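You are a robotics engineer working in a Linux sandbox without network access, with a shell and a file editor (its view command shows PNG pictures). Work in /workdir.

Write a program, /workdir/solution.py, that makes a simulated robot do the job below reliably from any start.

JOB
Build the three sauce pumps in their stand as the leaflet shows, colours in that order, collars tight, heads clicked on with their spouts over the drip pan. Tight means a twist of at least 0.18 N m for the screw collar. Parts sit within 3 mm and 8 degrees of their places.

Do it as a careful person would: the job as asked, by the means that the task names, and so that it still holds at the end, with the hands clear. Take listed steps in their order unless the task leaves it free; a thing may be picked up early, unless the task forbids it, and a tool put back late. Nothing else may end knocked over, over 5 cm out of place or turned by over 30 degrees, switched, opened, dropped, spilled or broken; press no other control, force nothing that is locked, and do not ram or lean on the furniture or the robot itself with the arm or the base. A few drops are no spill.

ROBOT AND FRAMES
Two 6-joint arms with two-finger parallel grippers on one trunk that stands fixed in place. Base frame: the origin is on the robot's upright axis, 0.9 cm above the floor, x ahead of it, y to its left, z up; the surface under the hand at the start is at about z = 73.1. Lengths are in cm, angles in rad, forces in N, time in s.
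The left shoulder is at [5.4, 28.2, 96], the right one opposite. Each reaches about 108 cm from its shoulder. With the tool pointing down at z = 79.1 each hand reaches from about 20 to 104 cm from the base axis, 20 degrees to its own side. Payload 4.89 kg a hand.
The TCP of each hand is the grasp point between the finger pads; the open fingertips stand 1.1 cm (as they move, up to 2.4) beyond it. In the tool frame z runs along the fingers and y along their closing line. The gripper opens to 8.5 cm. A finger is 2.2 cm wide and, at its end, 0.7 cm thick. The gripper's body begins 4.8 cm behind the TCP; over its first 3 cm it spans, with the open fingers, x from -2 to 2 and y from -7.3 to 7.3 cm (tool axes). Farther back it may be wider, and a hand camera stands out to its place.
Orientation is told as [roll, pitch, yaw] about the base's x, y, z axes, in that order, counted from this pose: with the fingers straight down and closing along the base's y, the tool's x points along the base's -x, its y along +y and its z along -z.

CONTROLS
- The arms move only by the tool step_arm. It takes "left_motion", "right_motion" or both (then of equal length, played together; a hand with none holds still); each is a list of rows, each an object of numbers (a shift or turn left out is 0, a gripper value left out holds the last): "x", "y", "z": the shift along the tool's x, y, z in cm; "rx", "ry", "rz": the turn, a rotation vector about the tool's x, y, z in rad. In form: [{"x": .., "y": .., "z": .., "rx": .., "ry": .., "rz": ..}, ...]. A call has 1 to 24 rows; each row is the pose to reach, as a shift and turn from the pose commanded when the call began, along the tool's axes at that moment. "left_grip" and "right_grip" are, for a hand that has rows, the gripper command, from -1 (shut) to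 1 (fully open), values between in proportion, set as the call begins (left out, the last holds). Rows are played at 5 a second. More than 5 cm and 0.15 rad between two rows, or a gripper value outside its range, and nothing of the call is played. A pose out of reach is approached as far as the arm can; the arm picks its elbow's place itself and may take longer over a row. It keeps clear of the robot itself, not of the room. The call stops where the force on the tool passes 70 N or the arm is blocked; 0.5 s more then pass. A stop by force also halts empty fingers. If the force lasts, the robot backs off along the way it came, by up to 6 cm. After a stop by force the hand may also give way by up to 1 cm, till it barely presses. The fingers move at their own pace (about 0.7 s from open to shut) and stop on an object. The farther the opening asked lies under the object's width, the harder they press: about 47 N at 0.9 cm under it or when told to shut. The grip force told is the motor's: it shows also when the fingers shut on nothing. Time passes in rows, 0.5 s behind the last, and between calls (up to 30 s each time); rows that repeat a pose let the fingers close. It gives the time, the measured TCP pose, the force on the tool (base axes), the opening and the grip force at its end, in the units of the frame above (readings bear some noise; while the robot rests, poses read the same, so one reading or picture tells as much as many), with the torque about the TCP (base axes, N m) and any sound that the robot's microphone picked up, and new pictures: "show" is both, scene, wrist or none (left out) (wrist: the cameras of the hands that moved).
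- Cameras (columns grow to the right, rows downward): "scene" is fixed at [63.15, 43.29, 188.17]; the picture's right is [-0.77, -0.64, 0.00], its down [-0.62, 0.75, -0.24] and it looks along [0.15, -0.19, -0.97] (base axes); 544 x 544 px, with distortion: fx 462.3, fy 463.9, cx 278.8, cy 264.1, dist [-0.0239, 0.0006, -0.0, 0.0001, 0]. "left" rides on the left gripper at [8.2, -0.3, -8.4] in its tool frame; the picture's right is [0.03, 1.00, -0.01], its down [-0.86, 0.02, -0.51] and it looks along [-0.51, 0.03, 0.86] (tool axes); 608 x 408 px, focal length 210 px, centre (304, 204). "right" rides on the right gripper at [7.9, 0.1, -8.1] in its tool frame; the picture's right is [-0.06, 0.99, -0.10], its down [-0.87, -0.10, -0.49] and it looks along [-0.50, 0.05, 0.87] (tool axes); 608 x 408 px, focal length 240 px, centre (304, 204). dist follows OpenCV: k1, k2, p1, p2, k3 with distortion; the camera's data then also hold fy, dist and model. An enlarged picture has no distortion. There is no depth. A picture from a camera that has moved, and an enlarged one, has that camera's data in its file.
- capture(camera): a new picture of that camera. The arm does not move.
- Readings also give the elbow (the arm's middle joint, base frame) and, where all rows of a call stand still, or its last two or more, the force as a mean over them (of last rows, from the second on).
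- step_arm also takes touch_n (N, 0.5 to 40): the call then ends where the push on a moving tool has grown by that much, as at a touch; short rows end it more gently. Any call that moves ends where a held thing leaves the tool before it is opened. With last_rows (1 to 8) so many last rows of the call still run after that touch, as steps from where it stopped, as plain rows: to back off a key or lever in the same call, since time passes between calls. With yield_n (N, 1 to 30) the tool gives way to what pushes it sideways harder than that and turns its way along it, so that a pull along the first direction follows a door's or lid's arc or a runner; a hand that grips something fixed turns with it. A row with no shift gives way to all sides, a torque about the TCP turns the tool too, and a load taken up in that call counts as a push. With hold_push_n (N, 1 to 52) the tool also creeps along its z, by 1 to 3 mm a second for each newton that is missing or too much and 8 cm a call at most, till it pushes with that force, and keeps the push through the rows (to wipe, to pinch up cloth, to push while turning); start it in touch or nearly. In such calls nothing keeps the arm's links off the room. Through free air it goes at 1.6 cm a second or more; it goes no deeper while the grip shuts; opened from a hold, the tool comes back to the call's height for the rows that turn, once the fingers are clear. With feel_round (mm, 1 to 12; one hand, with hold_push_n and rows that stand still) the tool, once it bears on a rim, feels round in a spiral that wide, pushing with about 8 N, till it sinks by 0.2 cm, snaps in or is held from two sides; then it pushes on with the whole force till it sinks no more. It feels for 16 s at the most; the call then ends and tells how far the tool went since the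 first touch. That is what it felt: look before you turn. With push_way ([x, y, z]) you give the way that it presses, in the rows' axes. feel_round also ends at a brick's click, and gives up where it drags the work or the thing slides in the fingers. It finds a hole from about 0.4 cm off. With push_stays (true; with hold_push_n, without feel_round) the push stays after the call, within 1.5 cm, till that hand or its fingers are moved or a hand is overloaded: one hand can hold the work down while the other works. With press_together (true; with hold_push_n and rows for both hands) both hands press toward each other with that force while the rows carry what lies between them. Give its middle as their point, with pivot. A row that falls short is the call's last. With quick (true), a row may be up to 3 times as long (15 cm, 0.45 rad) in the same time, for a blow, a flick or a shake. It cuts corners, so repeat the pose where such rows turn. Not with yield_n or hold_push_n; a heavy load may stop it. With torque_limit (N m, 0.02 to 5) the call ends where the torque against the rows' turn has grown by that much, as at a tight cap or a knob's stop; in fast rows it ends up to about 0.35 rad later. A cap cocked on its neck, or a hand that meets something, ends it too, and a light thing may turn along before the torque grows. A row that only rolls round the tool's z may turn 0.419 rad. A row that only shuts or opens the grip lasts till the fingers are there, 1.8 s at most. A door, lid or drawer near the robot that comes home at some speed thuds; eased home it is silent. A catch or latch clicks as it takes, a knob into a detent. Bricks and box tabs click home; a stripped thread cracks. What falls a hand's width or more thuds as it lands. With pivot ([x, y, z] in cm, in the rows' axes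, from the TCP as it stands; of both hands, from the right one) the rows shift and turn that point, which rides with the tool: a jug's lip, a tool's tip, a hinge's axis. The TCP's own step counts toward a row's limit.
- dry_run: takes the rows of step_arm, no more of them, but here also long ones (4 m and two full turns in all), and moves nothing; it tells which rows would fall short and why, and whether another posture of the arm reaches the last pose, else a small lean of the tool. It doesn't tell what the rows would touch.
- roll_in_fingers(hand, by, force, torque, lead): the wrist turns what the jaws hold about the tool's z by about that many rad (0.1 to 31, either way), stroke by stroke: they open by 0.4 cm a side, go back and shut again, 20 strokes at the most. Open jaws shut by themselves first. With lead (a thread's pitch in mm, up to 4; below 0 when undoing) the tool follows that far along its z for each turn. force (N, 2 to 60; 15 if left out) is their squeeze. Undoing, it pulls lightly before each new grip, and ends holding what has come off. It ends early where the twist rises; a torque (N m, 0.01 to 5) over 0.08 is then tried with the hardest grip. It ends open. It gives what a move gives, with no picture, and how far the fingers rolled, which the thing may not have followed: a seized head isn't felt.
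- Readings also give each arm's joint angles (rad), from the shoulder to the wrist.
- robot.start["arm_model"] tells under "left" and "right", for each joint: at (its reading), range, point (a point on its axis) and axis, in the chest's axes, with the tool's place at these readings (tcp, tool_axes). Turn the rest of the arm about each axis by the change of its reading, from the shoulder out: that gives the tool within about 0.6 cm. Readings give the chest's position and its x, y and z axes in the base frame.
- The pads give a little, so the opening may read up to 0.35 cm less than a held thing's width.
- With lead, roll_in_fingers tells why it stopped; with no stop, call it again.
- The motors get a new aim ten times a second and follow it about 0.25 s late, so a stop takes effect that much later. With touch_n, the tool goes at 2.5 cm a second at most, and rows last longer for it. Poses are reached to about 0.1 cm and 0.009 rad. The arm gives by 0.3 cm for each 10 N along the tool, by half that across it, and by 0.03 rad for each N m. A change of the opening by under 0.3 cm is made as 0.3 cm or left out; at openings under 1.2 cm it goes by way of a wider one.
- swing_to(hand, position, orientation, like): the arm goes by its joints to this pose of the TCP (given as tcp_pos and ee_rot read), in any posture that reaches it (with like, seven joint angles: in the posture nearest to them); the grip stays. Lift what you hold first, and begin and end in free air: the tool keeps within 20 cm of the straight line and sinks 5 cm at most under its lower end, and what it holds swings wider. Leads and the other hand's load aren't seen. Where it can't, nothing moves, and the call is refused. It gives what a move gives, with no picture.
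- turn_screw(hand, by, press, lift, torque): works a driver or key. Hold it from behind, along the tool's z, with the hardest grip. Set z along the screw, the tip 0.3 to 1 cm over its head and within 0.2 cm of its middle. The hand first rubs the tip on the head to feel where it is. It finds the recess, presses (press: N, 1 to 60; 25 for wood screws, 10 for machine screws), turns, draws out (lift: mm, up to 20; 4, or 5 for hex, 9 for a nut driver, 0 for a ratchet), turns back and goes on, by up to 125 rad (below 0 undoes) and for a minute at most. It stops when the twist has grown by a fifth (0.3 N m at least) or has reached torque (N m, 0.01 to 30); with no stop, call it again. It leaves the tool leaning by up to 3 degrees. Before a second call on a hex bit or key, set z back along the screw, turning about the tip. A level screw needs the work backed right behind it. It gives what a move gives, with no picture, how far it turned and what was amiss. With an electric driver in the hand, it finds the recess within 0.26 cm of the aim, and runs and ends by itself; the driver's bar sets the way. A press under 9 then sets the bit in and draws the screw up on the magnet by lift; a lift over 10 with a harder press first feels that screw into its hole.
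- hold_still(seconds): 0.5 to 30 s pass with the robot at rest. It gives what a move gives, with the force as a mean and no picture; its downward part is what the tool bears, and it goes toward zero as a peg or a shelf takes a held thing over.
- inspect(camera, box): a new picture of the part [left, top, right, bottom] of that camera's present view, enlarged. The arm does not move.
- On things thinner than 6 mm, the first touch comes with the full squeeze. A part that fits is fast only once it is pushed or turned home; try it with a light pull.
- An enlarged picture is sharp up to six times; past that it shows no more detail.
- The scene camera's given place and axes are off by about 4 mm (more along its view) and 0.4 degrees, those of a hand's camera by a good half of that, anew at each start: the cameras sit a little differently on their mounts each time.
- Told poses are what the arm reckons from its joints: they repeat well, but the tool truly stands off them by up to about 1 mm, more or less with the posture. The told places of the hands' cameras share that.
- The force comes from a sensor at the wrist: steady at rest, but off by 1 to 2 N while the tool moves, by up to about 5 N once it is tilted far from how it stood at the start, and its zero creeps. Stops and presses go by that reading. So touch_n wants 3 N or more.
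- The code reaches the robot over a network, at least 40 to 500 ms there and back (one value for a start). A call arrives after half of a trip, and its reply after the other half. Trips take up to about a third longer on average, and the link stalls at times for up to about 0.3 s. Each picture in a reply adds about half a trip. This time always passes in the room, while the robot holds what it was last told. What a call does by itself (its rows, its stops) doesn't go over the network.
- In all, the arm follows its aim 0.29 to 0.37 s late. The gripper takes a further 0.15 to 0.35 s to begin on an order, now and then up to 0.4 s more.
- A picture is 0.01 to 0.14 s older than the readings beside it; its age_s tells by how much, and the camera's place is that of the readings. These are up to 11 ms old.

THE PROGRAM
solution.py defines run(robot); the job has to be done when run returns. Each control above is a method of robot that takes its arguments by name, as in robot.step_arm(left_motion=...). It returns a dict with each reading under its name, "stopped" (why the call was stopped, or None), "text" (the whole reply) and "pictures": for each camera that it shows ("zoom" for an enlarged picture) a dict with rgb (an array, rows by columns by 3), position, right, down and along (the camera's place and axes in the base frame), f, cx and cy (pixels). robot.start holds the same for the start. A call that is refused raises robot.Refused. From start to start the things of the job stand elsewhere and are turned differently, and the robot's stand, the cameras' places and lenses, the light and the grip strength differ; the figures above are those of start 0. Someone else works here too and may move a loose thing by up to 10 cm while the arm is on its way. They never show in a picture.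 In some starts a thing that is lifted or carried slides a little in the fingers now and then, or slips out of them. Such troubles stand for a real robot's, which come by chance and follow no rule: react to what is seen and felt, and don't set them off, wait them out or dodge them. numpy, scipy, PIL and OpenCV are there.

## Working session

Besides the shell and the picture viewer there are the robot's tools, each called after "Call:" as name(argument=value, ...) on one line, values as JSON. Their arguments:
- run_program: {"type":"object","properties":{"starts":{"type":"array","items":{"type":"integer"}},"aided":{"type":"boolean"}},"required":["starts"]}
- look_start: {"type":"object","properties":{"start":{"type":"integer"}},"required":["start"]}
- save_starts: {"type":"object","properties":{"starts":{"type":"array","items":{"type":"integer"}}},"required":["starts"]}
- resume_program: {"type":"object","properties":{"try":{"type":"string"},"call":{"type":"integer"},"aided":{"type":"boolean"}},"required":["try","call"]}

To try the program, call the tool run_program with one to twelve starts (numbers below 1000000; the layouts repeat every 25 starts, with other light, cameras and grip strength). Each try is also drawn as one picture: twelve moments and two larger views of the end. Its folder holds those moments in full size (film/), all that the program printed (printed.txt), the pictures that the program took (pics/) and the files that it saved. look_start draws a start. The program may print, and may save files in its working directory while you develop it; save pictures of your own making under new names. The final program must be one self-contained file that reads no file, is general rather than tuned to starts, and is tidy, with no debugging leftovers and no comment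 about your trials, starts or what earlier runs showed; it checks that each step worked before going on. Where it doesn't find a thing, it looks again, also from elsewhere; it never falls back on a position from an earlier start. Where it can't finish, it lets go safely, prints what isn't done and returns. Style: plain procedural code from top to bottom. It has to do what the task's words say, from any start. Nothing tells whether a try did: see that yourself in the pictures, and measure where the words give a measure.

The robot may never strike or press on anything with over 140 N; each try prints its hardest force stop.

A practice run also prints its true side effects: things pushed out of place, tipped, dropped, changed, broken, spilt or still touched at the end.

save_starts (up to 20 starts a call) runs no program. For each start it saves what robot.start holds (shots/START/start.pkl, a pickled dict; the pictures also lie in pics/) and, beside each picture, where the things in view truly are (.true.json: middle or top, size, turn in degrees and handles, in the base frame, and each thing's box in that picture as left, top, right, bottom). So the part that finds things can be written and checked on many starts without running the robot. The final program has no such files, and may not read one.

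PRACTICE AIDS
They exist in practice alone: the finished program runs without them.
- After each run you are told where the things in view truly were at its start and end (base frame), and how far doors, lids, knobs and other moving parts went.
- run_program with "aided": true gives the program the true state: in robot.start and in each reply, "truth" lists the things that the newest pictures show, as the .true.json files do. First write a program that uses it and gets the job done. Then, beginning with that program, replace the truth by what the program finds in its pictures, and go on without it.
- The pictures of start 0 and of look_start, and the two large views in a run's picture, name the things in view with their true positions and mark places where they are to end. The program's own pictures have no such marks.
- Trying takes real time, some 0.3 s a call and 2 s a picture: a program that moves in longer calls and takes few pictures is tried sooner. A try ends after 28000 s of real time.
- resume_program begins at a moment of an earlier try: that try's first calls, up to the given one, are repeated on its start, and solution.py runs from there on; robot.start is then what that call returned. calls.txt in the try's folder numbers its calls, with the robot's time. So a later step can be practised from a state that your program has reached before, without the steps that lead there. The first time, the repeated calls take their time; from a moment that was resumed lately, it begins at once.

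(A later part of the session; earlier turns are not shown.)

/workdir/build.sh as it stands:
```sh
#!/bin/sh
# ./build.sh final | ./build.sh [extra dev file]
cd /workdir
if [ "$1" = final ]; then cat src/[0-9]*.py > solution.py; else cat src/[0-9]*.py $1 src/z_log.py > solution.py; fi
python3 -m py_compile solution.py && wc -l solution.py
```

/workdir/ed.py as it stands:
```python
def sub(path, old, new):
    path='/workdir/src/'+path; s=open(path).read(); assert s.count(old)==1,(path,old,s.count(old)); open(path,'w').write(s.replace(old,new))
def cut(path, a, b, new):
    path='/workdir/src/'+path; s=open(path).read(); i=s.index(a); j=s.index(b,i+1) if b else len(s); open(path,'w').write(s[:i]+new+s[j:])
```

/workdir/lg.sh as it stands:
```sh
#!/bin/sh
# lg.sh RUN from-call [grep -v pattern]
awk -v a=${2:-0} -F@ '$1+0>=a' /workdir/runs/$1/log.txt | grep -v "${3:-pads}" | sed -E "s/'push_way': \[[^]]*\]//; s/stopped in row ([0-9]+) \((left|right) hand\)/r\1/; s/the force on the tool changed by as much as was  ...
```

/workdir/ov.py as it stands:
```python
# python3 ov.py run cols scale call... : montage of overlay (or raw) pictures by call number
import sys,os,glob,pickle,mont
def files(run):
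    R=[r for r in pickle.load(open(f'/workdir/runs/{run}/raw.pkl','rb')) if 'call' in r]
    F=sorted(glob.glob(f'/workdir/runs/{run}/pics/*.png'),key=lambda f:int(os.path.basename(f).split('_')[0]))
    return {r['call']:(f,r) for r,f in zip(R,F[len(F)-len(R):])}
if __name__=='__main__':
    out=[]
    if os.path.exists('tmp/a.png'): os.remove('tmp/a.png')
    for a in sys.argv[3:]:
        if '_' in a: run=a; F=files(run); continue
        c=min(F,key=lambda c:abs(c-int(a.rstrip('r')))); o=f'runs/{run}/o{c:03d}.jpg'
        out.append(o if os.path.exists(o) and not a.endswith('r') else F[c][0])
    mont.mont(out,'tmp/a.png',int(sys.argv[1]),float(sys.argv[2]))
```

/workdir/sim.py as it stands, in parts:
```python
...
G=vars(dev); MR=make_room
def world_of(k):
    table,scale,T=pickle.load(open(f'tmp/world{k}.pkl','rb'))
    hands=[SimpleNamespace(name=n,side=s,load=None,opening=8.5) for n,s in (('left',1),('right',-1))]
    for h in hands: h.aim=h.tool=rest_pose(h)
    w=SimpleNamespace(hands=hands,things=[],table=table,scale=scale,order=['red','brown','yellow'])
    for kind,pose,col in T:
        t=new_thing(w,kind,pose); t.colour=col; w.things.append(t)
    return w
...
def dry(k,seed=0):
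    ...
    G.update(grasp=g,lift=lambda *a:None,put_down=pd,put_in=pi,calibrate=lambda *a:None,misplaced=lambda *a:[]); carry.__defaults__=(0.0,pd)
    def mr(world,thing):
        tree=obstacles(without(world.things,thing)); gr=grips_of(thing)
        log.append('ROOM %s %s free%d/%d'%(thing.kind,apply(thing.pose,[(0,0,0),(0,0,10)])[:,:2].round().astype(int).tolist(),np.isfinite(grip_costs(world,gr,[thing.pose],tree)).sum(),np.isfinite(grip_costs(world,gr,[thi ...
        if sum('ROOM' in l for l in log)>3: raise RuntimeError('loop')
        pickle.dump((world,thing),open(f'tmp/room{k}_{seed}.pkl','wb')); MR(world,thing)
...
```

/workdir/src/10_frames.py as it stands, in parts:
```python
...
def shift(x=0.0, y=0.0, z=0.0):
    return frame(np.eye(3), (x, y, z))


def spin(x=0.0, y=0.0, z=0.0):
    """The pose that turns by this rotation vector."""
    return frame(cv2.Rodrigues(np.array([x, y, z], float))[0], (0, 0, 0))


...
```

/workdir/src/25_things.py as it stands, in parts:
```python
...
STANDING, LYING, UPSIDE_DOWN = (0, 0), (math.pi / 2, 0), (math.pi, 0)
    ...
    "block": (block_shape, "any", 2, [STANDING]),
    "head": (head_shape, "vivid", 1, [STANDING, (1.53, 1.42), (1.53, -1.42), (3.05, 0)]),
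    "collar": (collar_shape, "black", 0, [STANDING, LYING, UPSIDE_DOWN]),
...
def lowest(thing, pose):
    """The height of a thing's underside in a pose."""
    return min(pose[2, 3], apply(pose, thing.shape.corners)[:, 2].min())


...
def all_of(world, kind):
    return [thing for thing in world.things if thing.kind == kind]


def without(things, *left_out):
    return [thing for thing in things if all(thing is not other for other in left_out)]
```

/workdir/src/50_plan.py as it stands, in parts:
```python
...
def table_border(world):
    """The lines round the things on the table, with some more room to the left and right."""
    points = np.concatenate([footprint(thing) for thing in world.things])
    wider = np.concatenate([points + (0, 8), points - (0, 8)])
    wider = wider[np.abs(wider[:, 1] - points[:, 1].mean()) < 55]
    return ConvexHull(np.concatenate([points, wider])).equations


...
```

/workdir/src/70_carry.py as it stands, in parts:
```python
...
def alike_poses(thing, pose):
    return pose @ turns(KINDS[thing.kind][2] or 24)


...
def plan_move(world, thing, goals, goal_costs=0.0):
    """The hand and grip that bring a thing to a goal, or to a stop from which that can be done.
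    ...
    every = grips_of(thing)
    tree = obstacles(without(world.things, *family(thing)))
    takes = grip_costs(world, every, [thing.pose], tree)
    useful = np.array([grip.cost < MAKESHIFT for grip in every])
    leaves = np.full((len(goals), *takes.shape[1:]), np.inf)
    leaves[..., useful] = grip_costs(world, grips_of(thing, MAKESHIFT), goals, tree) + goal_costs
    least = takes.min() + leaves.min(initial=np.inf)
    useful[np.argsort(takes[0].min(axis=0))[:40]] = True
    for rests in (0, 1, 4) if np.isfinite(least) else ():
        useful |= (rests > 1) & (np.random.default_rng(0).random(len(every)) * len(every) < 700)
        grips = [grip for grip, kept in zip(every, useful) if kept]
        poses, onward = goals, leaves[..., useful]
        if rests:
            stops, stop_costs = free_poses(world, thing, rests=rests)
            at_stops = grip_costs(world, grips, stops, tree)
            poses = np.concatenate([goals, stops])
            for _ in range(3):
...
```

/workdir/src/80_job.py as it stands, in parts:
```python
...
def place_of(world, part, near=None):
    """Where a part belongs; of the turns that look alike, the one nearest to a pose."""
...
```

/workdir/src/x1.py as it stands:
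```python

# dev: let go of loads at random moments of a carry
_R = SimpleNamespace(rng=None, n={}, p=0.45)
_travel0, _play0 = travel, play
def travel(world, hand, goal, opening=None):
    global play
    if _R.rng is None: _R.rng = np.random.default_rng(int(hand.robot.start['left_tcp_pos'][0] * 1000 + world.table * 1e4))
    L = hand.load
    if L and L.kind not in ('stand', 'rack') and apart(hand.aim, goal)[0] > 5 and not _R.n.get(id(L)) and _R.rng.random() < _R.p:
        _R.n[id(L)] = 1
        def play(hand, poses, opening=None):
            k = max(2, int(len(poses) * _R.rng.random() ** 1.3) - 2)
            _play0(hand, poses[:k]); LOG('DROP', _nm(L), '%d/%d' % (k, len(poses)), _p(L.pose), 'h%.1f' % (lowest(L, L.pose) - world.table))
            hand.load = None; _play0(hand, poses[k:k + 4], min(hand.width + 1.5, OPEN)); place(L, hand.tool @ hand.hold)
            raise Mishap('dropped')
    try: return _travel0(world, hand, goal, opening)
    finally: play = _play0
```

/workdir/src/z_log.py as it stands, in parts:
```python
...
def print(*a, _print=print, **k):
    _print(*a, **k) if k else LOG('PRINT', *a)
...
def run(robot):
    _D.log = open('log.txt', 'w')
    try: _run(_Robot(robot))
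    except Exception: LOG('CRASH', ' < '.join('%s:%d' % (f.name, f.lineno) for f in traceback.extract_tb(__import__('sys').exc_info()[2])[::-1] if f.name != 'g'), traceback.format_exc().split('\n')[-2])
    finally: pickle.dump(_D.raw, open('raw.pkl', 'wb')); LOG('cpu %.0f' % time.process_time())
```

```bash
cd /workdir && sed -i 's/def mr(world,thing):/def mr(world,thing,*a):/; s/pickle.dump((world,thing),open(f.tmp\/room{k}_{seed}.pkl.,.wb.)); MR(world,thing)/MR(world,thing,*a)/' sim.py && cat > t7.py <<'E'
from sim import *
# plans for fallen parts, and travel paths
w=world_of(5); w.border=table_border(w); S=all_of(w,'stand')[0]; S.pose=shift(84,26,w.table)@spin(z=-math.pi/2); w.things=without(w.things,*all_of(w,'pan'))
G['holder_of']=lambda w,p:S
for kind,rests in (('plate',[LYING,UPSIDE_DOWN,(1.5708,1.5708)]),('bottle',[LYING]),('plunger',[(1.59,0)]),('collar',[LYING,UPSIDE_DOWN,(2.35,0)]),('head',[(1.53,1.42),(3.05,0)])):
  for r in rests:
    for yaw in (0.3,2.2):
        t=all_of(w,kind)[0]; t.pump=1; p0=t.pose; p=shift(72,32)@spin(z=yaw)@spin(x=r[0])@spin(z=r[1])@shift(*-t.shape.middle); t.pose=shift(z=w.table-lowest(t,p))@p; t0=time.time(); out=[]
        for n in range(6):
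            pl=plan_move(w,t,alike_poses(t,place_of(w,t)))
            if not pl: out.append('NONE'); break
            out.append('%s%g %.0f/%.0f'%(pl.hand.name[0],pl.grip.cost,*(math.degrees(math.acos(min(1,-(q@pl.grip.pose)[2,2]))) for q in (t.pose,pl.goal)))); t.pose=pl.goal
            if pl.final: break
        print(kind,np.round(r,1),out,'%.0fs'%(time.time()-t0),flush=True); t.pose=p0
E
export OMP_NUM_THREADS=1; timeout 550 python3 t7.py > tmp/o1 2>&1 & timeout 500 python3 sim.py 0 9 7 4; wait; cat tmp/o1
```

```text
0 0 60s [72. 20.] (panL0/0) (staL0/0) barL27/60 ROOM barrel [[101, 48], [111, 49]] free0/812 (racL15/15) (barL36/37) (heaR30/30) (racL14/15)
9 0 71s [78. 18.] (panL0/0) (heaR0/0) (staL14/15) (barL6/7) (barL6/7) ROOM barrel [[100, 48], [110, 44]] free0/1351 (racL13/14*1.25) (barL36/37) (colR15/15) (racL14/14*1.25)
7 0 34s [82. 16.] (colR0/0) (staL0/0) plaR45/45 (barL21/22*3) (barL13/14*3) heaR44/45
4 0 34s [82. 22.] (colL0/0) (staL0/0) plaL46/45 (barL0/1*3)
plate [1.6 0. ] ['l3 0/0', 'l2 45/45'] 3s
plate [1.6 0. ] ['l2 30/60'] 0s
plate [3.1 0. ] ['l3 30/60', 'l2 30/60'] 1s
plate [3.1 0. ] ['l3 30/60', 'l2 30/60'] 1s
plate [1.6 1.6] ['l3 42/48', 'l2 45/45'] 1s
plate [1.6 1.6] ['l3 54/36', 'l2 45/45'] 1s
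bottle [1.6 0. ] ['l0 45/45'] 0s
bottle [1.6 0. ] ['l1.5 30/60'] 4s
plunger [1.6 0. ] ['l2 46/45'] 2s
plunger [1.6 0. ] ['l2 31/60'] 2s
collar [1.6 0. ] ['l0 45/45'] 1s
collar [1.6 0. ] ['l0 45/45'] 1s
collar [3.1 0. ] ['l0 45/45', 'l0 45/45'] 30s
collar [3.1 0. ] ['l0 45/45', 'l0 45/45'] 31s
collar [2.4 0. ] ['l0 30/15', 'l0 45/45'] 31s
collar [2.4 0. ] ['l0 30/15', 'l0 45/45'] 32s
head [1.5 1.4] ['l3 31/60', 'l0 0/0'] 3s
head [1.5 1.4] ['l3 27/61', 'l0 0/0'] 21s
head [3. 0.] ['NONE'] 22s
head [3. 0.] ['NONE'] 22s
```

```bash
cd /workdir && python3 - <<'E'
from ed import *
sub('25_things.py',"(1.53, -1.42), (3.05, 0)]","(1.53, -1.42), (3.05, 0), (1, 0)]")
sub('70_carry.py',"for rests in (0, 1, 4)","for rests in (0, 1, 5)")
s=open('t7.py').read(); a=s.index("for kind,rests in"); b=s.index("\n",a); open('t7.py','w').write(s[:a]+"for kind,rests in (('head',[(3.05,0)]),):"+s[b:])
E
OMP_NUM_THREADS=1 python3 t7.py; ./build.sh src/x1.py
```

```text
head [3. 0.] ['NONE'] 32s
head [3. 0.] ['NONE'] 32s
2033 solution.py
```

Call:
run_program(starts=[25,27,3,6,8,9])

```text
start 25: the program ran to its end; ended at 1734 s after 567 calls; force stops 0; side effects: none; picture: runs/015_start25/film.png
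truly, at the start (base frame, cm): pump stand middle [90.2, 24.9, 75.5], turned 123.0 degrees; pump bottle middle [73.8, 72.5, 78.5], turned 102.0 degrees; pump barrel middle [106.5, 48.8, 74.1], turned 92.0 degrees; pump plunger middle [94.0, 61.5, 77.2], turned 73.0 degrees; name plate middle [95.6, -13.0, 75.7], turned -76.0 degrees; pump bottle middle [72.3, 53.9, 78.5], turned 16.0 degrees; pump barrel middle [79.6, 59.5, 74.1], turned 140.0 degrees; pump plunger middle [91.9, 56.6, 77.2], turned 16.0 degrees; name plate middle [92.5, -14.5, 75.7], turned -75.0 degrees; pump bottle middle [71.8, 40.8, 78.5], turned -34.0 degrees; pump barrel middle [82.5, 45.8, 74.1], turned -178.0 degrees; pump plunger middle [89.8, 51.7, 77.2], turned 37.0 degrees; name plate middle [89.3, -15.4, 75.7], turned -75.0 degrees; drip pan middle [71.1, 23.9, 74.1], turned -93.0 degrees; screw collar middle [64.9, -1.9, 74.6], turned -111.0 degrees; pump head middle [91.1, 5.5, 74.4], turned 80.0 degrees
truly, at the end (base frame, cm): pump stand middle [71.9, 20.0, 75.5], turned -90.0 degrees; pump bottle middle [75.3, 27.6, 79.2], turned 90.0 degrees; pump barrel middle [106.5, 48.8, 74.1], turned 92.0 degrees; pump plunger middle [94.0, 61.5, 77.2], turned 73.0 degrees; name plate middle [71.8, 27.7, 77.6], turned 91.0 degrees; pump bottle middle [75.4, 20.0, 79.2], turned -91.0 degrees; pump barrel middle [75.3, 27.6, 80.7], turned 89.0 degrees; pump plunger middle [91.9, 56.6, 77.2], turned 16.0 degrees; name plate middle [71.9, 20.0, 77.6], turned -90.0 degrees; pump bottle middle [75.5, 12.3, 79.2], turned -180.0 degrees; pump barrel middle [75.4, 19.9, 80.7], turned 58.0 degrees; pump plunger middle [89.8, 51.7, 77.2], turned 37.0 degrees; name plate middle [71.9, 12.3, 77.6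], turned -90.0 degrees; drip pan middle [67.7, 19.9, 74.8], turned -90.0 degrees; screw collar middle [64.9, -1.9, 74.6], turned -111.0 degrees; pump head middle [91.1, 5.5, 74.4], turned 80.0 degrees

start 27: the program ran to its end; ended at 2130 s after 693 calls; force stops 0; side effects: none; picture: runs/015_start27/film.png
truly, at the start (base frame, cm): pump stand middle [92.6, 22.1, 77.3], turned -94.0 degrees; pump bottle middle [81.0, 54.6, 80.2], turned -84.0 degrees; pump barrel middle [98.7, 59.2, 75.8], turned -107.0 degrees; pump plunger middle [89.0, 49.6, 78.9], turned -81.0 degrees; name plate middle [97.7, -26.0, 77.5], turned -119.0 degrees; pump bottle middle [108.0, 38.9, 80.2], turned 127.0 degrees; pump barrel middle [71.1, 47.8, 75.8], turned 89.0 degrees; pump plunger middle [88.6, 44.4, 78.9], turned -17.0 degrees; name plate middle [94.8, -24.3, 77.5], turned -119.0 degrees; pump bottle middle [66.3, 37.2, 80.2], turned 175.0 degrees; pump barrel middle [78.3, 39.5, 75.8], turned -93.0 degrees; pump plunger middle [88.2, 39.2, 78.9], turned -123.0 degrees; name plate middle [91.9, -22.7, 77.5], turned -119.0 degrees; drip pan middle [71.3, 19.9, 75.9], turned 91.0 degrees; screw collar middle [73.6, -20.9, 76.4], turned -36.0 degrees; pump head middle [65.9, -7.4, 76.2], turned 172.0 degrees
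truly, at the end (base frame, cm): pump stand middle [69.9, 17.9, 77.3], turned -90.0 degrees; pump bottle middle [73.3, 25.5, 80.9], turned -90.0 degrees; pump plunger middle [73.5, 10.4, 87.8], turned -43.0 degrees; name plate middle [69.8, 25.5, 79.3], turned -90.0 degrees; pump bottle middle [73.3, 17.9, 80.9], turned -179.0 degrees; pump plunger middle [73.3, 18.0, 87.8], turned -22.0 degrees; name plate middle [69.9, 18.0, 79.3], turned -90.0 degrees; pump bottle middle [73.4, 10.4, 80.9], turned 89.0 degrees; name plate middle [69.9, 10.4, 79.3], turned -90.0 degrees; drip pan middle [65.7, 17.9, 76.6], turned 91.0 degrees; screw collar middle [73.3, 17.9, 86.5], turned -74.0 degrees; pump head middle [70.4, 25.5, 91.5], turned -90.0 degrees; screw collar middle [73.3, 25.5, 86.5], turned -138.0 degrees; pump head middle [70.4, 18.0, 91.4], turned -90.0 degrees; screw collar middle [73.4, 10.4, 86.5], turned 126.0 degrees; pump head middle [70.5, 10.3, 91.4], turned -89.0 degrees

start 3: the program ran to its end; ended at 1505 s after 455 calls; force stops 0; side effects: none; picture: runs/015_start3/film.png
truly, at the start (base frame, cm): pump stand middle [85.9, 15.2, 77.3], turned 168.0 degrees; pump bottle middle [69.3, 54.3, 80.2], turned 157.0 degrees; pump barrel middle [78.0, 37.2, 75.9], turned 83.0 degrees; pump plunger middle [89.7, 52.5, 79.0], turned -119.0 degrees; name plate middle [86.1, -18.2, 77.5], turned -95.0 degrees; pump bottle middle [79.4, 44.9, 80.2], turned -39.0 degrees; pump barrel middle [92.1, 31.0, 75.9], turned 158.0 degrees; pump plunger middle [90.0, 47.3, 79.0], turned -101.0 degrees; name plate middle [82.8, -17.9, 77.5], turned -95.0 degrees; pump bottle middle [68.2, 46.9, 80.2], turned -14.0 degrees; pump barrel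 middle [102.3, 27.0, 75.9], turned -86.0 degrees; pump plunger middle [90.2, 42.2, 79.0], turned 67.0 degrees; name plate middle [89.4, -18.5, 77.5], turned -95.0 degrees; drip pan middle [69.3, 18.5, 75.9], turned -96.0 degrees; screw collar middle [62.5, 12.2, 76.4], turned -131.0 degrees; pump head middle [85.8, -0.8, 76.2], turned 19.0 degrees
truly, at the end (base frame, cm): pump stand middle [78.0, 18.0, 77.3], turned -90.0 degrees; pump bottle middle [81.5, 25.5, 81.0], turned 90.0 degrees; pump barrel middle [81.4, 25.5, 82.4], turned -163.0 degrees; pump plunger middle [89.7, 52.5, 79.0], turned -119.0 degrees; name plate middle [77.9, 25.5, 79.4], turned -90.0 degrees; pump bottle middle [81.4, 18.0, 81.0], turned -180.0 degrees; pump barrel middle [81.4, 18.0, 82.4], turned 102.0 degrees; pump plunger middle [82.2, 36.4, 75.6], turned 158.0 degrees; name plate middle [78.0, 18.1, 79.4], turned -91.0 degrees; pump bottle middle [81.5, 10.5, 81.0], turned -90.0 degrees; pump barrel middle [81.4, 10.5, 82.4], turned -6.0 degrees; pump plunger middle [81.5, 25.4, 87.8], turned 62.0 degrees; name plate middle [78.0, 10.5, 79.4], turned -90.0 degrees; drip pan middle [74.0, 11.8, 77.2], turned -89.0 degrees; screw collar middle [62.5, 12.2, 76.4], turned -131.0 degrees; pump head middle [85.8, -0.8, 76.2], turned 19.0 degrees

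start 6: the program ran to its end; ended at 550 s after 202 calls; force stops 0; side effects: none; picture: runs/015_start6/film.png
truly, at the start (base frame, cm): pump stand middle [83.6, 22.8, 76.5], turned 53.0 degrees; pump bottle middle [66.3, 49.9, 79.4], turned -110.0 degrees; pump barrel middle [94.9, 51.7, 75.1], turned 97.0 degrees; pump plunger middle [79.8, 58.8, 78.1], turned -89.0 degrees; name plate middle [73.9, -2.3, 76.7], turned -92.0 degrees; pump bottle middle [73.8, 70.3, 79.4], turned -174.0 degrees; pump barrel middle [85.1, 71.1, 75.1], turned 170.0 degrees; pump plunger middle [79.9, 53.5, 78.1], turned -28.0 degrees; name plate middle [77.2, -2.9, 76.7], turned -92.0 degrees; pump bottle middle [67.1, 42.1, 79.4], turned -3.0 degrees; pump barrel middle [89.9, 40.4, 75.1], turned 93.0 degrees; pump plunger middle [80.0, 48.3, 78.1], turned 151.0 degrees; name plate middle [70.6, -2.1, 76.7], turned -92.0 degrees; drip pan middle [66.2, 13.9, 75.1], turned -95.0 degrees; screw collar middle [93.7, 3.3, 75.6], turned -59.0 degrees; pump head middle [102.7, -10.5, 75.4], turned 173.0 degrees
truly, at the end (base frame, cm): pump stand middle [83.9, 24.0, 76.5], turned -91.0 degrees; pump bottle middle [66.3, 49.9, 79.4], turned -110.0 degrees; pump barrel middle [94.9, 51.7, 75.1], turned 97.0 degrees; pump plunger middle [79.8, 58.8, 78.1], turned -89.0 degrees; name plate middle [84.0, 31.7, 78.6], turned -91.0 degrees; pump bottle middle [73.8, 70.3, 79.4], turned -174.0 degrees; pump barrel middle [85.1, 71.1, 75.1], turned 170.0 degrees; pump plunger middle [79.9, 53.5, 78.1], turned -28.0 degrees; name plate middle [83.9, 24.0, 78.6], turned -92.0 degrees; pump bottle middle [67.1, 42.1, 79.4], turned -3.0 degrees; name plate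 middle [83.8, 16.4, 78.6], turned -90.0 degrees; drip pan middle [79.8, 24.2, 76.2], turned -91.0 degrees; screw collar middle [93.7, 3.3, 75.6], turned -59.0 degrees; pump head middle [102.7, -10.5, 75.4], turned 173.0 degrees; screw collar middle [66.8, -10.6, 75.6], turned 105.0 degrees; pump head middle [62.9, -25.2, 75.4], turned 15.0 degrees

start 8: the program ran to its end; ended at 1719 s after 550 calls; force stops 0; side effects: none; picture: runs/015_start8/film.png
truly, at the start (base frame, cm): pump stand middle [87.9, 16.5, 76.9], turned -94.0 degrees; pump bottle middle [66.4, 42.3, 79.7], turned -100.0 degrees; pump barrel middle [75.4, 40.1, 75.5], turned -12.0 degrees; pump plunger middle [90.2, 50.6, 78.5], turned 141.0 degrees; name plate middle [91.7, -18.5, 77.1], turned -104.0 degrees; pump bottle middle [69.8, 53.5, 79.7], turned -109.0 degrees; pump barrel middle [84.0, 56.1, 75.5], turned -119.0 degrees; pump plunger middle [87.5, 46.2, 78.5], turned -161.0 degrees; name plate middle [95.0, -18.8, 77.1], turned -104.0 degrees; pump bottle middle [64.2, -4.9, 79.7], turned -87.0 degrees; pump barrel middle [61.9, 49.4, 75.5], turned 101.0 degrees; pump plunger middle [84.8, 41.9, 78.5], turned -130.0 degrees; name plate middle [88.7, -17.2, 77.1], turned -104.0 degrees; drip pan middle [69.1, 15.5, 75.5], turned -65.0 degrees; screw collar middle [77.9, -7.9, 76.0], turned 133.0 degrees; pump head middle [81.9, -3.1, 75.8], turned 82.0 degrees
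truly, at the end (base frame, cm): pump stand middle [71.9, 16.0, 76.9], turned -90.0 degrees; pump bottle middle [75.3, 23.3, 80.5], turned -90.0 degrees; pump barrel middle [75.2, 8.5, 81.9], turned 84.0 degrees; pump plunger middle [83.9, 15.9, 75.2], turned 153.0 degrees; name plate middle [71.9, 23.5, 78.9], turned -89.0 degrees; pump bottle middle [75.3, 16.0, 80.5], turned -90.0 degrees; pump barrel middle [75.3, 15.9, 81.9], turned -7.0 degrees; pump plunger middle [75.4, 15.9, 87.2], turned -145.0 degrees; name plate middle [71.9, 16.1, 78.9], turned -89.0 degrees; pump bottle middle [75.1, 8.6, 80.5], turned -90.0 degrees; pump barrel middle [75.2, 23.3, 81.9], turned -176.0 degrees; pump plunger middle [75.2, 23.3, 87.2], turned 168.0 degrees; name plate middle [71.9, 8.7, 78.9], turned -90.0 degrees; drip pan middle [67.8, 16.0, 76.2], turned -90.0 degrees; screw collar middle [77.9, -7.9, 76.0], turned 133.0 degrees; pump head middle [81.9, -3.1, 75.8], turned 82.0 degrees

start 9: the program ran to its end; ended at 1300 s after 427 calls; force stops 0; side effects: none; picture: runs/015_start9/film.png
truly, at the start (base frame, cm): pump stand middle [89.7, 17.7, 77.0], turned -77.0 degrees; pump bottle middle [76.5, 59.9, 79.8], turned 126.0 degrees; pump barrel middle [107.1, 52.9, 75.8], turned 88.0 degrees; pump plunger middle [95.6, 53.8, 78.6], turned 66.0 degrees; name plate middle [91.4, -20.1, 77.1], turned -103.0 degrees; pump bottle middle [100.1, 34.4, 79.8], turned 176.0 degrees; pump barrel middle [74.3, 68.3, 75.5], turned 102.0 degrees; pump plunger middle [94.5, 48.8, 78.6], turned -47.0 degrees; name plate middle [88.0, -20.0, 77.1], turned -104.0 degrees; pump bottle middle [98.0, 65.3, 79.8], turned -92.0 degrees; pump barrel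 middle [88.1, 36.6, 75.5], turned 100.0 degrees; pump plunger middle [93.5, 43.7, 78.6], turned 116.0 degrees; name plate middle [94.4, -21.6, 77.1], turned -104.0 degrees; drip pan middle [73.4, 30.3, 75.5], turned -86.0 degrees; screw collar middle [85.3, 0.9, 76.1], turned -169.0 degrees; pump head middle [74.2, -17.4, 75.9], turned -68.0 degrees
truly, at the end (base frame, cm): pump stand middle [89.7, 17.7, 77.0], turned -77.0 degrees; pump bottle middle [76.5, 59.9, 79.8], turned 126.0 degrees; pump barrel middle [107.1, 52.9, 75.8], turned 88.0 degrees; pump plunger middle [95.6, 53.8, 78.6], turned 66.0 degrees; name plate middle [91.4, -20.1, 77.1], turned -103.0 degrees; pump bottle middle [100.1, 34.4, 79.8], turned 176.0 degrees; pump barrel middle [74.3, 68.3, 75.5], turned 102.0 degrees; pump plunger middle [94.5, 48.8, 78.6], turned -47.0 degrees; name plate middle [88.0, -20.0, 77.1], turned -104.0 degrees; pump bottle middle [98.0, 65.3, 79.8], turned -92.0 degrees; pump barrel middle [88.1, 36.6, 75.5], turned 100.0 degrees; pump plunger middle [93.5, 43.7, 78.6], turned 116.0 degrees; name plate middle [94.4, -21.6, 77.1], turned -104.0 degrees; drip pan middle [82.1, 48.1, 75.5], turned 60.0 degrees; screw collar middle [85.3, 0.9, 76.1], turned -169.0 degrees; pump head middle [74.2, -17.4, 75.9], turned -68.0 degrees
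```

```bash
cd /workdir && cat > sm.sh <<'E'
#!/bin/sh
# sm.sh RUNNO : mishaps of all starts of a run
for d in runs/$1_start*; do echo "== $d"; grep -E "PRINT|CRASH|DROP|found again" $d/log.txt | grep -v "PRINT dropped" | sed -E 's/@[0-9]+//; s/; trying again//; s/found again [a-zA-Z]+/=>/; s/PRINT (the )?//; s/(\.[0-9])[0-9]/\1/g; s/ +/ /g; s/\[ /[/g; s/ y-?[0-9]+//; s/< run.*Error//; s/is not where it was seen/unseen/' | cut -c1-160 | tr '\n' '|'; echo; done
E
chmod +x sm.sh; ./sm.sh 015
```

```text
== runs/015_start25
68 DROP pan 14/18 [71.9 -4.0 75.6 ] t0 h2.4|84 => [72.0 -5.6 73.1] t0|137 DROP plateR 9/29 [81.6 -8.1 76.5] t2 h3.5|151 => [79.1 -7.5 73.2] t90|251 DROP bottleB 2/32 [73.4 51.7 80.2] t0 h7.2|326 => [73.6 57.2 75.6] t90|348 DROP bottleY 2/23 [75.4 38.7 77.2 ] t0 h4.1|362 => [76.2 38.2 73.0] t0|403 DROP barrel 22/26 [76.1 19.9 87.6] t11 h14.5|567 CRASH find_again:1476 < carry:1642 < build_in:1794 < do_step:1880 : a barrel is lost|
== runs/015_start27
120 DROP plateR 26/36 [74.5 2.3 82.3] t0 h7.5|133 => [80.7 0.4 75.0] t90|182 DROP plateY 2/29 [90.8 -22.7 79.3] t0 h4.5|196 => [91.6 -19.8 76.5] t0|253 DROP bottleB 13/27 [83.8 23.3 84.3] t1 h9.5|267 => [87.7 14.9 77.4] t90|299 DROP bottleY 21/26 [75.5 12.7 88.3] t0 h13.5|313 => [73.2 10.2 75.5] t0|336 DROP barrel 2/18 [83.3 39.4 83.1] t83 h7.9|350 => [82.6 37.0 75.2] t83|435 DROP plunger 22/28 [76.9 11.7 90.3] t0 h15.5|462 => [77.6 23.8 75.5] t91|491 barrel is not seen under the collar|492 DROP collar 2/43 [74.5 24.8 94.3] t4 h19.4|550 => [102.6 1.3 76.8] t90|659 DROP headY 2/18 [72.6 -7.1 77.5] t0 h2.7|673 => [72.7 -5.5 74.8] t0|
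== runs/015_start3
68 DROP pan 2/28 [69.2 18.4 81.9] t0 h6.9|82 => [70.7 18.1 75.1] t0|151 DROP plateY 2/23 [81.9 -14.9 79.6] t0 h4.5|165 => [82.0 -11.8 75.3] t71|262 DROP bottleR 22/27 [80.5 13.8 88.6] t1 h13.6|276 => [81.3 10.4 75.8 ] t0|297 barrel slipped out of the fingers|310 => [69.9 37.2 75.5 ] t83|331 DROP barrel 2/16 [89.8 26.2 83.8] t84 h8.2|345 => [89.2 22.5 75.5 ] t83|441 DROP plunger 17/25 [81.3 30.6 91.4] t1 h16.4|455 => [82.0 32.9 75.7] t91|455 CRASH make_room:1623 < carry:1631 < build_in:1794 < do_step:1880 : the plunger can't be reached|
== runs/015_start6
100 DROP plateB 2/22 [73.7 0.4 78.5] t0 h4.5|114 => [73.9 8.9 77.9] t179|191 a pan is not home|202 => [79.7 23.9 77.0] t176|202 CRASH make_room:1623 < carry:1631 < build_in:1794 < do_step:1890 : the pan can't be reached|
== runs/015_start8
270 pan slipped out of the fingers|284 => [84.5 -25.1 74.5] t0|342 DROP bottleY 9/15 [73.3 3.2 83.0] t0 h8.5|356 => [65.7 -2.2 77.0] t90|382 DROP barrel 5/22 [58.5 42.2 78.8] t65 h4.0|396 => [57.5 39.9 74.9] t83|417 DROP barrel 3/30 [86.0 51.8 79.0] t81 h4.2|432 => [86.9 49.0 74.9] t83|473 DROP plunger 12/17 [76.3 27.6 88.9] t0 h14.4|487 => [76.4 27.1 79.2] t1|525 plunger slipped out of the fingers|550 => [98.4 27.4 75.2] t91|550 CRASH make_room:1623 < carry:1631 < build_in:1794 < do_step:1880 : the plunger can't be reached|
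== runs/015_start9
60 => [76.5 59.8 74.6] t0|134 fingers did not get the stand|147 => [89.7 17.7 74.6] t0|153 fingers did not get the stand|166 => [89.6 17.6 74.6] t0|172 fingers did not get the stand|185 => [89.8 17.6 74.6] t0|191 fingers did not get the stand|204 => [89.7 17.7 74.6] t0|210 fingers did not get the stand|223 => [89.7 17.7 74.6] t0|229 fingers did not get the stand|242 => [89.7 17.7 74.6] t0|248 fingers did not get the stand|272 => [89.8 17.6 74.6] t0|278 fingers did not get the stand|291 => [89.7 17.7 74.6] t0|297 fingers did not get the stand|310 => [89.7 17.7 74.6] t0|316 fingers did not get the stand|329 => [89.7 17.7 74.6] t0|335 fingers did not get the stand|359 => [89.7 17.7 74.6] t0|365 fingers did not get the stand|378 => [89.7 17.7 74.6] t0|384 fingers did not get the stand|408 => [89.7 17.7 74.6] t0|414 fingers did not get the stand|427 => [89.8 17.6 74.6] t0|427 CRASH carry:1643 < set_stand:1860 : the stand could not be brought to its place|
```

```bash
cd /workdir && W=190 ./lg.sh 015_start9 30 "search [bphrc][oaea]" | head -22 | tail -14; echo; W=190 ./lg.sh 015_start6 170 | head -16; python3 ov.py 3 0.8 015_start9 131 015_start6 180 191 015_start3 445r 455 015_start8 550
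```

```text
49@118 fit bottle 0.72 d [-0.01 0.04 -0.14] 0.4deg [76.58 59.97 74.54] t0 y36
49@118 fit bottle 0.83 d [-0.05 -0.09 -0.07] 0.3deg [76.54 59.86 74.47] t0 y36
49@118 fit bottle 0.50 d [-0.06 0.04 -0.04] 0.3deg [76.45 59.91 74.43] t0 y36
49@118 FIND AGAIN bottle
56@136 best of 13
56@136 fit bottle 0.67 d [0. 0. 0.] 0.0deg [76.55 59.97 74.51] t1 y36
56@136 tumbled 4s
56@136 best of 17
56@136 fit bottle 0.67 d [0. 0. 0.] 0.0deg [76.53 60. 74.51] t1 y-144
60@151 best of 1
60@151 fit bottle 0.71 d [0. 0. 0.] 0.0deg [76.57 59.86 74.5 ] t0 y-144
60@151 found again bottle [76.54 59.88 74.68] t0 y-144
69@175 fit bottle 0.74 d [-0.07 0.04 -0.07] 0.6deg [76.5 59.92 74.61] t0 y-144
69@175 fit bottle 0.61 d [0.08 0. -0.1 ] 0.6deg [76.55 59.95 74.51] t0 y-144

172@473 seat plateR 0.70 d [-0.03 -0.03 0.01] 1.3deg [83.89 23.99 76.43] t0 y88 hue 0.13/0.16
172@473 seat plateB 0.60 d [-0.03 0.04 0.04] 0.1deg [84.02 31.63 76.44] t0 y89 hue 0.52/0.52
172@473 seat plateY 0.72 d [-0.06 -0.04 0.02] 0.1deg [83.73 16.41 76.45] t0 y89 hue 0.84/0.76
173@475 == checkpoint pan
173@475 PLAN pan 0s [66.19 13.78 74.01] t0 y85 left w0.2 take [63.82 13.98 77.81] t180 y85 leave [77.39 24.14 78.52] t180 y89 
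175@478 fit pan 0.79 d [-0.01 0.06 0. ] 0.3deg [66.18 13.85 74.01] t0 y85
178@487 grasped w 0.27/0.19
181@491 held pan 0.72 d [-0.17 -0.12 0.36] 1.8deg [79.62 23.92 78.11] t2 y89
181@491 fit stand 0.58 d [-0.1 -0.05 -0.13] 0.0deg [83.88 23.96 73.9 ] t0 y-91
182@496 lowered pan 0.64
183@498 pushed 5 0.41 F4 clicks 0
184@500 pushed 5 0.21 F3 clicks 0
185@503 pushed 5 0.20 F5 clicks 0
191@516 seat pan 0.70 d [0.05 0.18 0.44] 1.9deg [79.72 24.25 75.03] t2 y88
191@516 PRINT a pan is not home; trying again
191@516 FIND AGAIN pan
```

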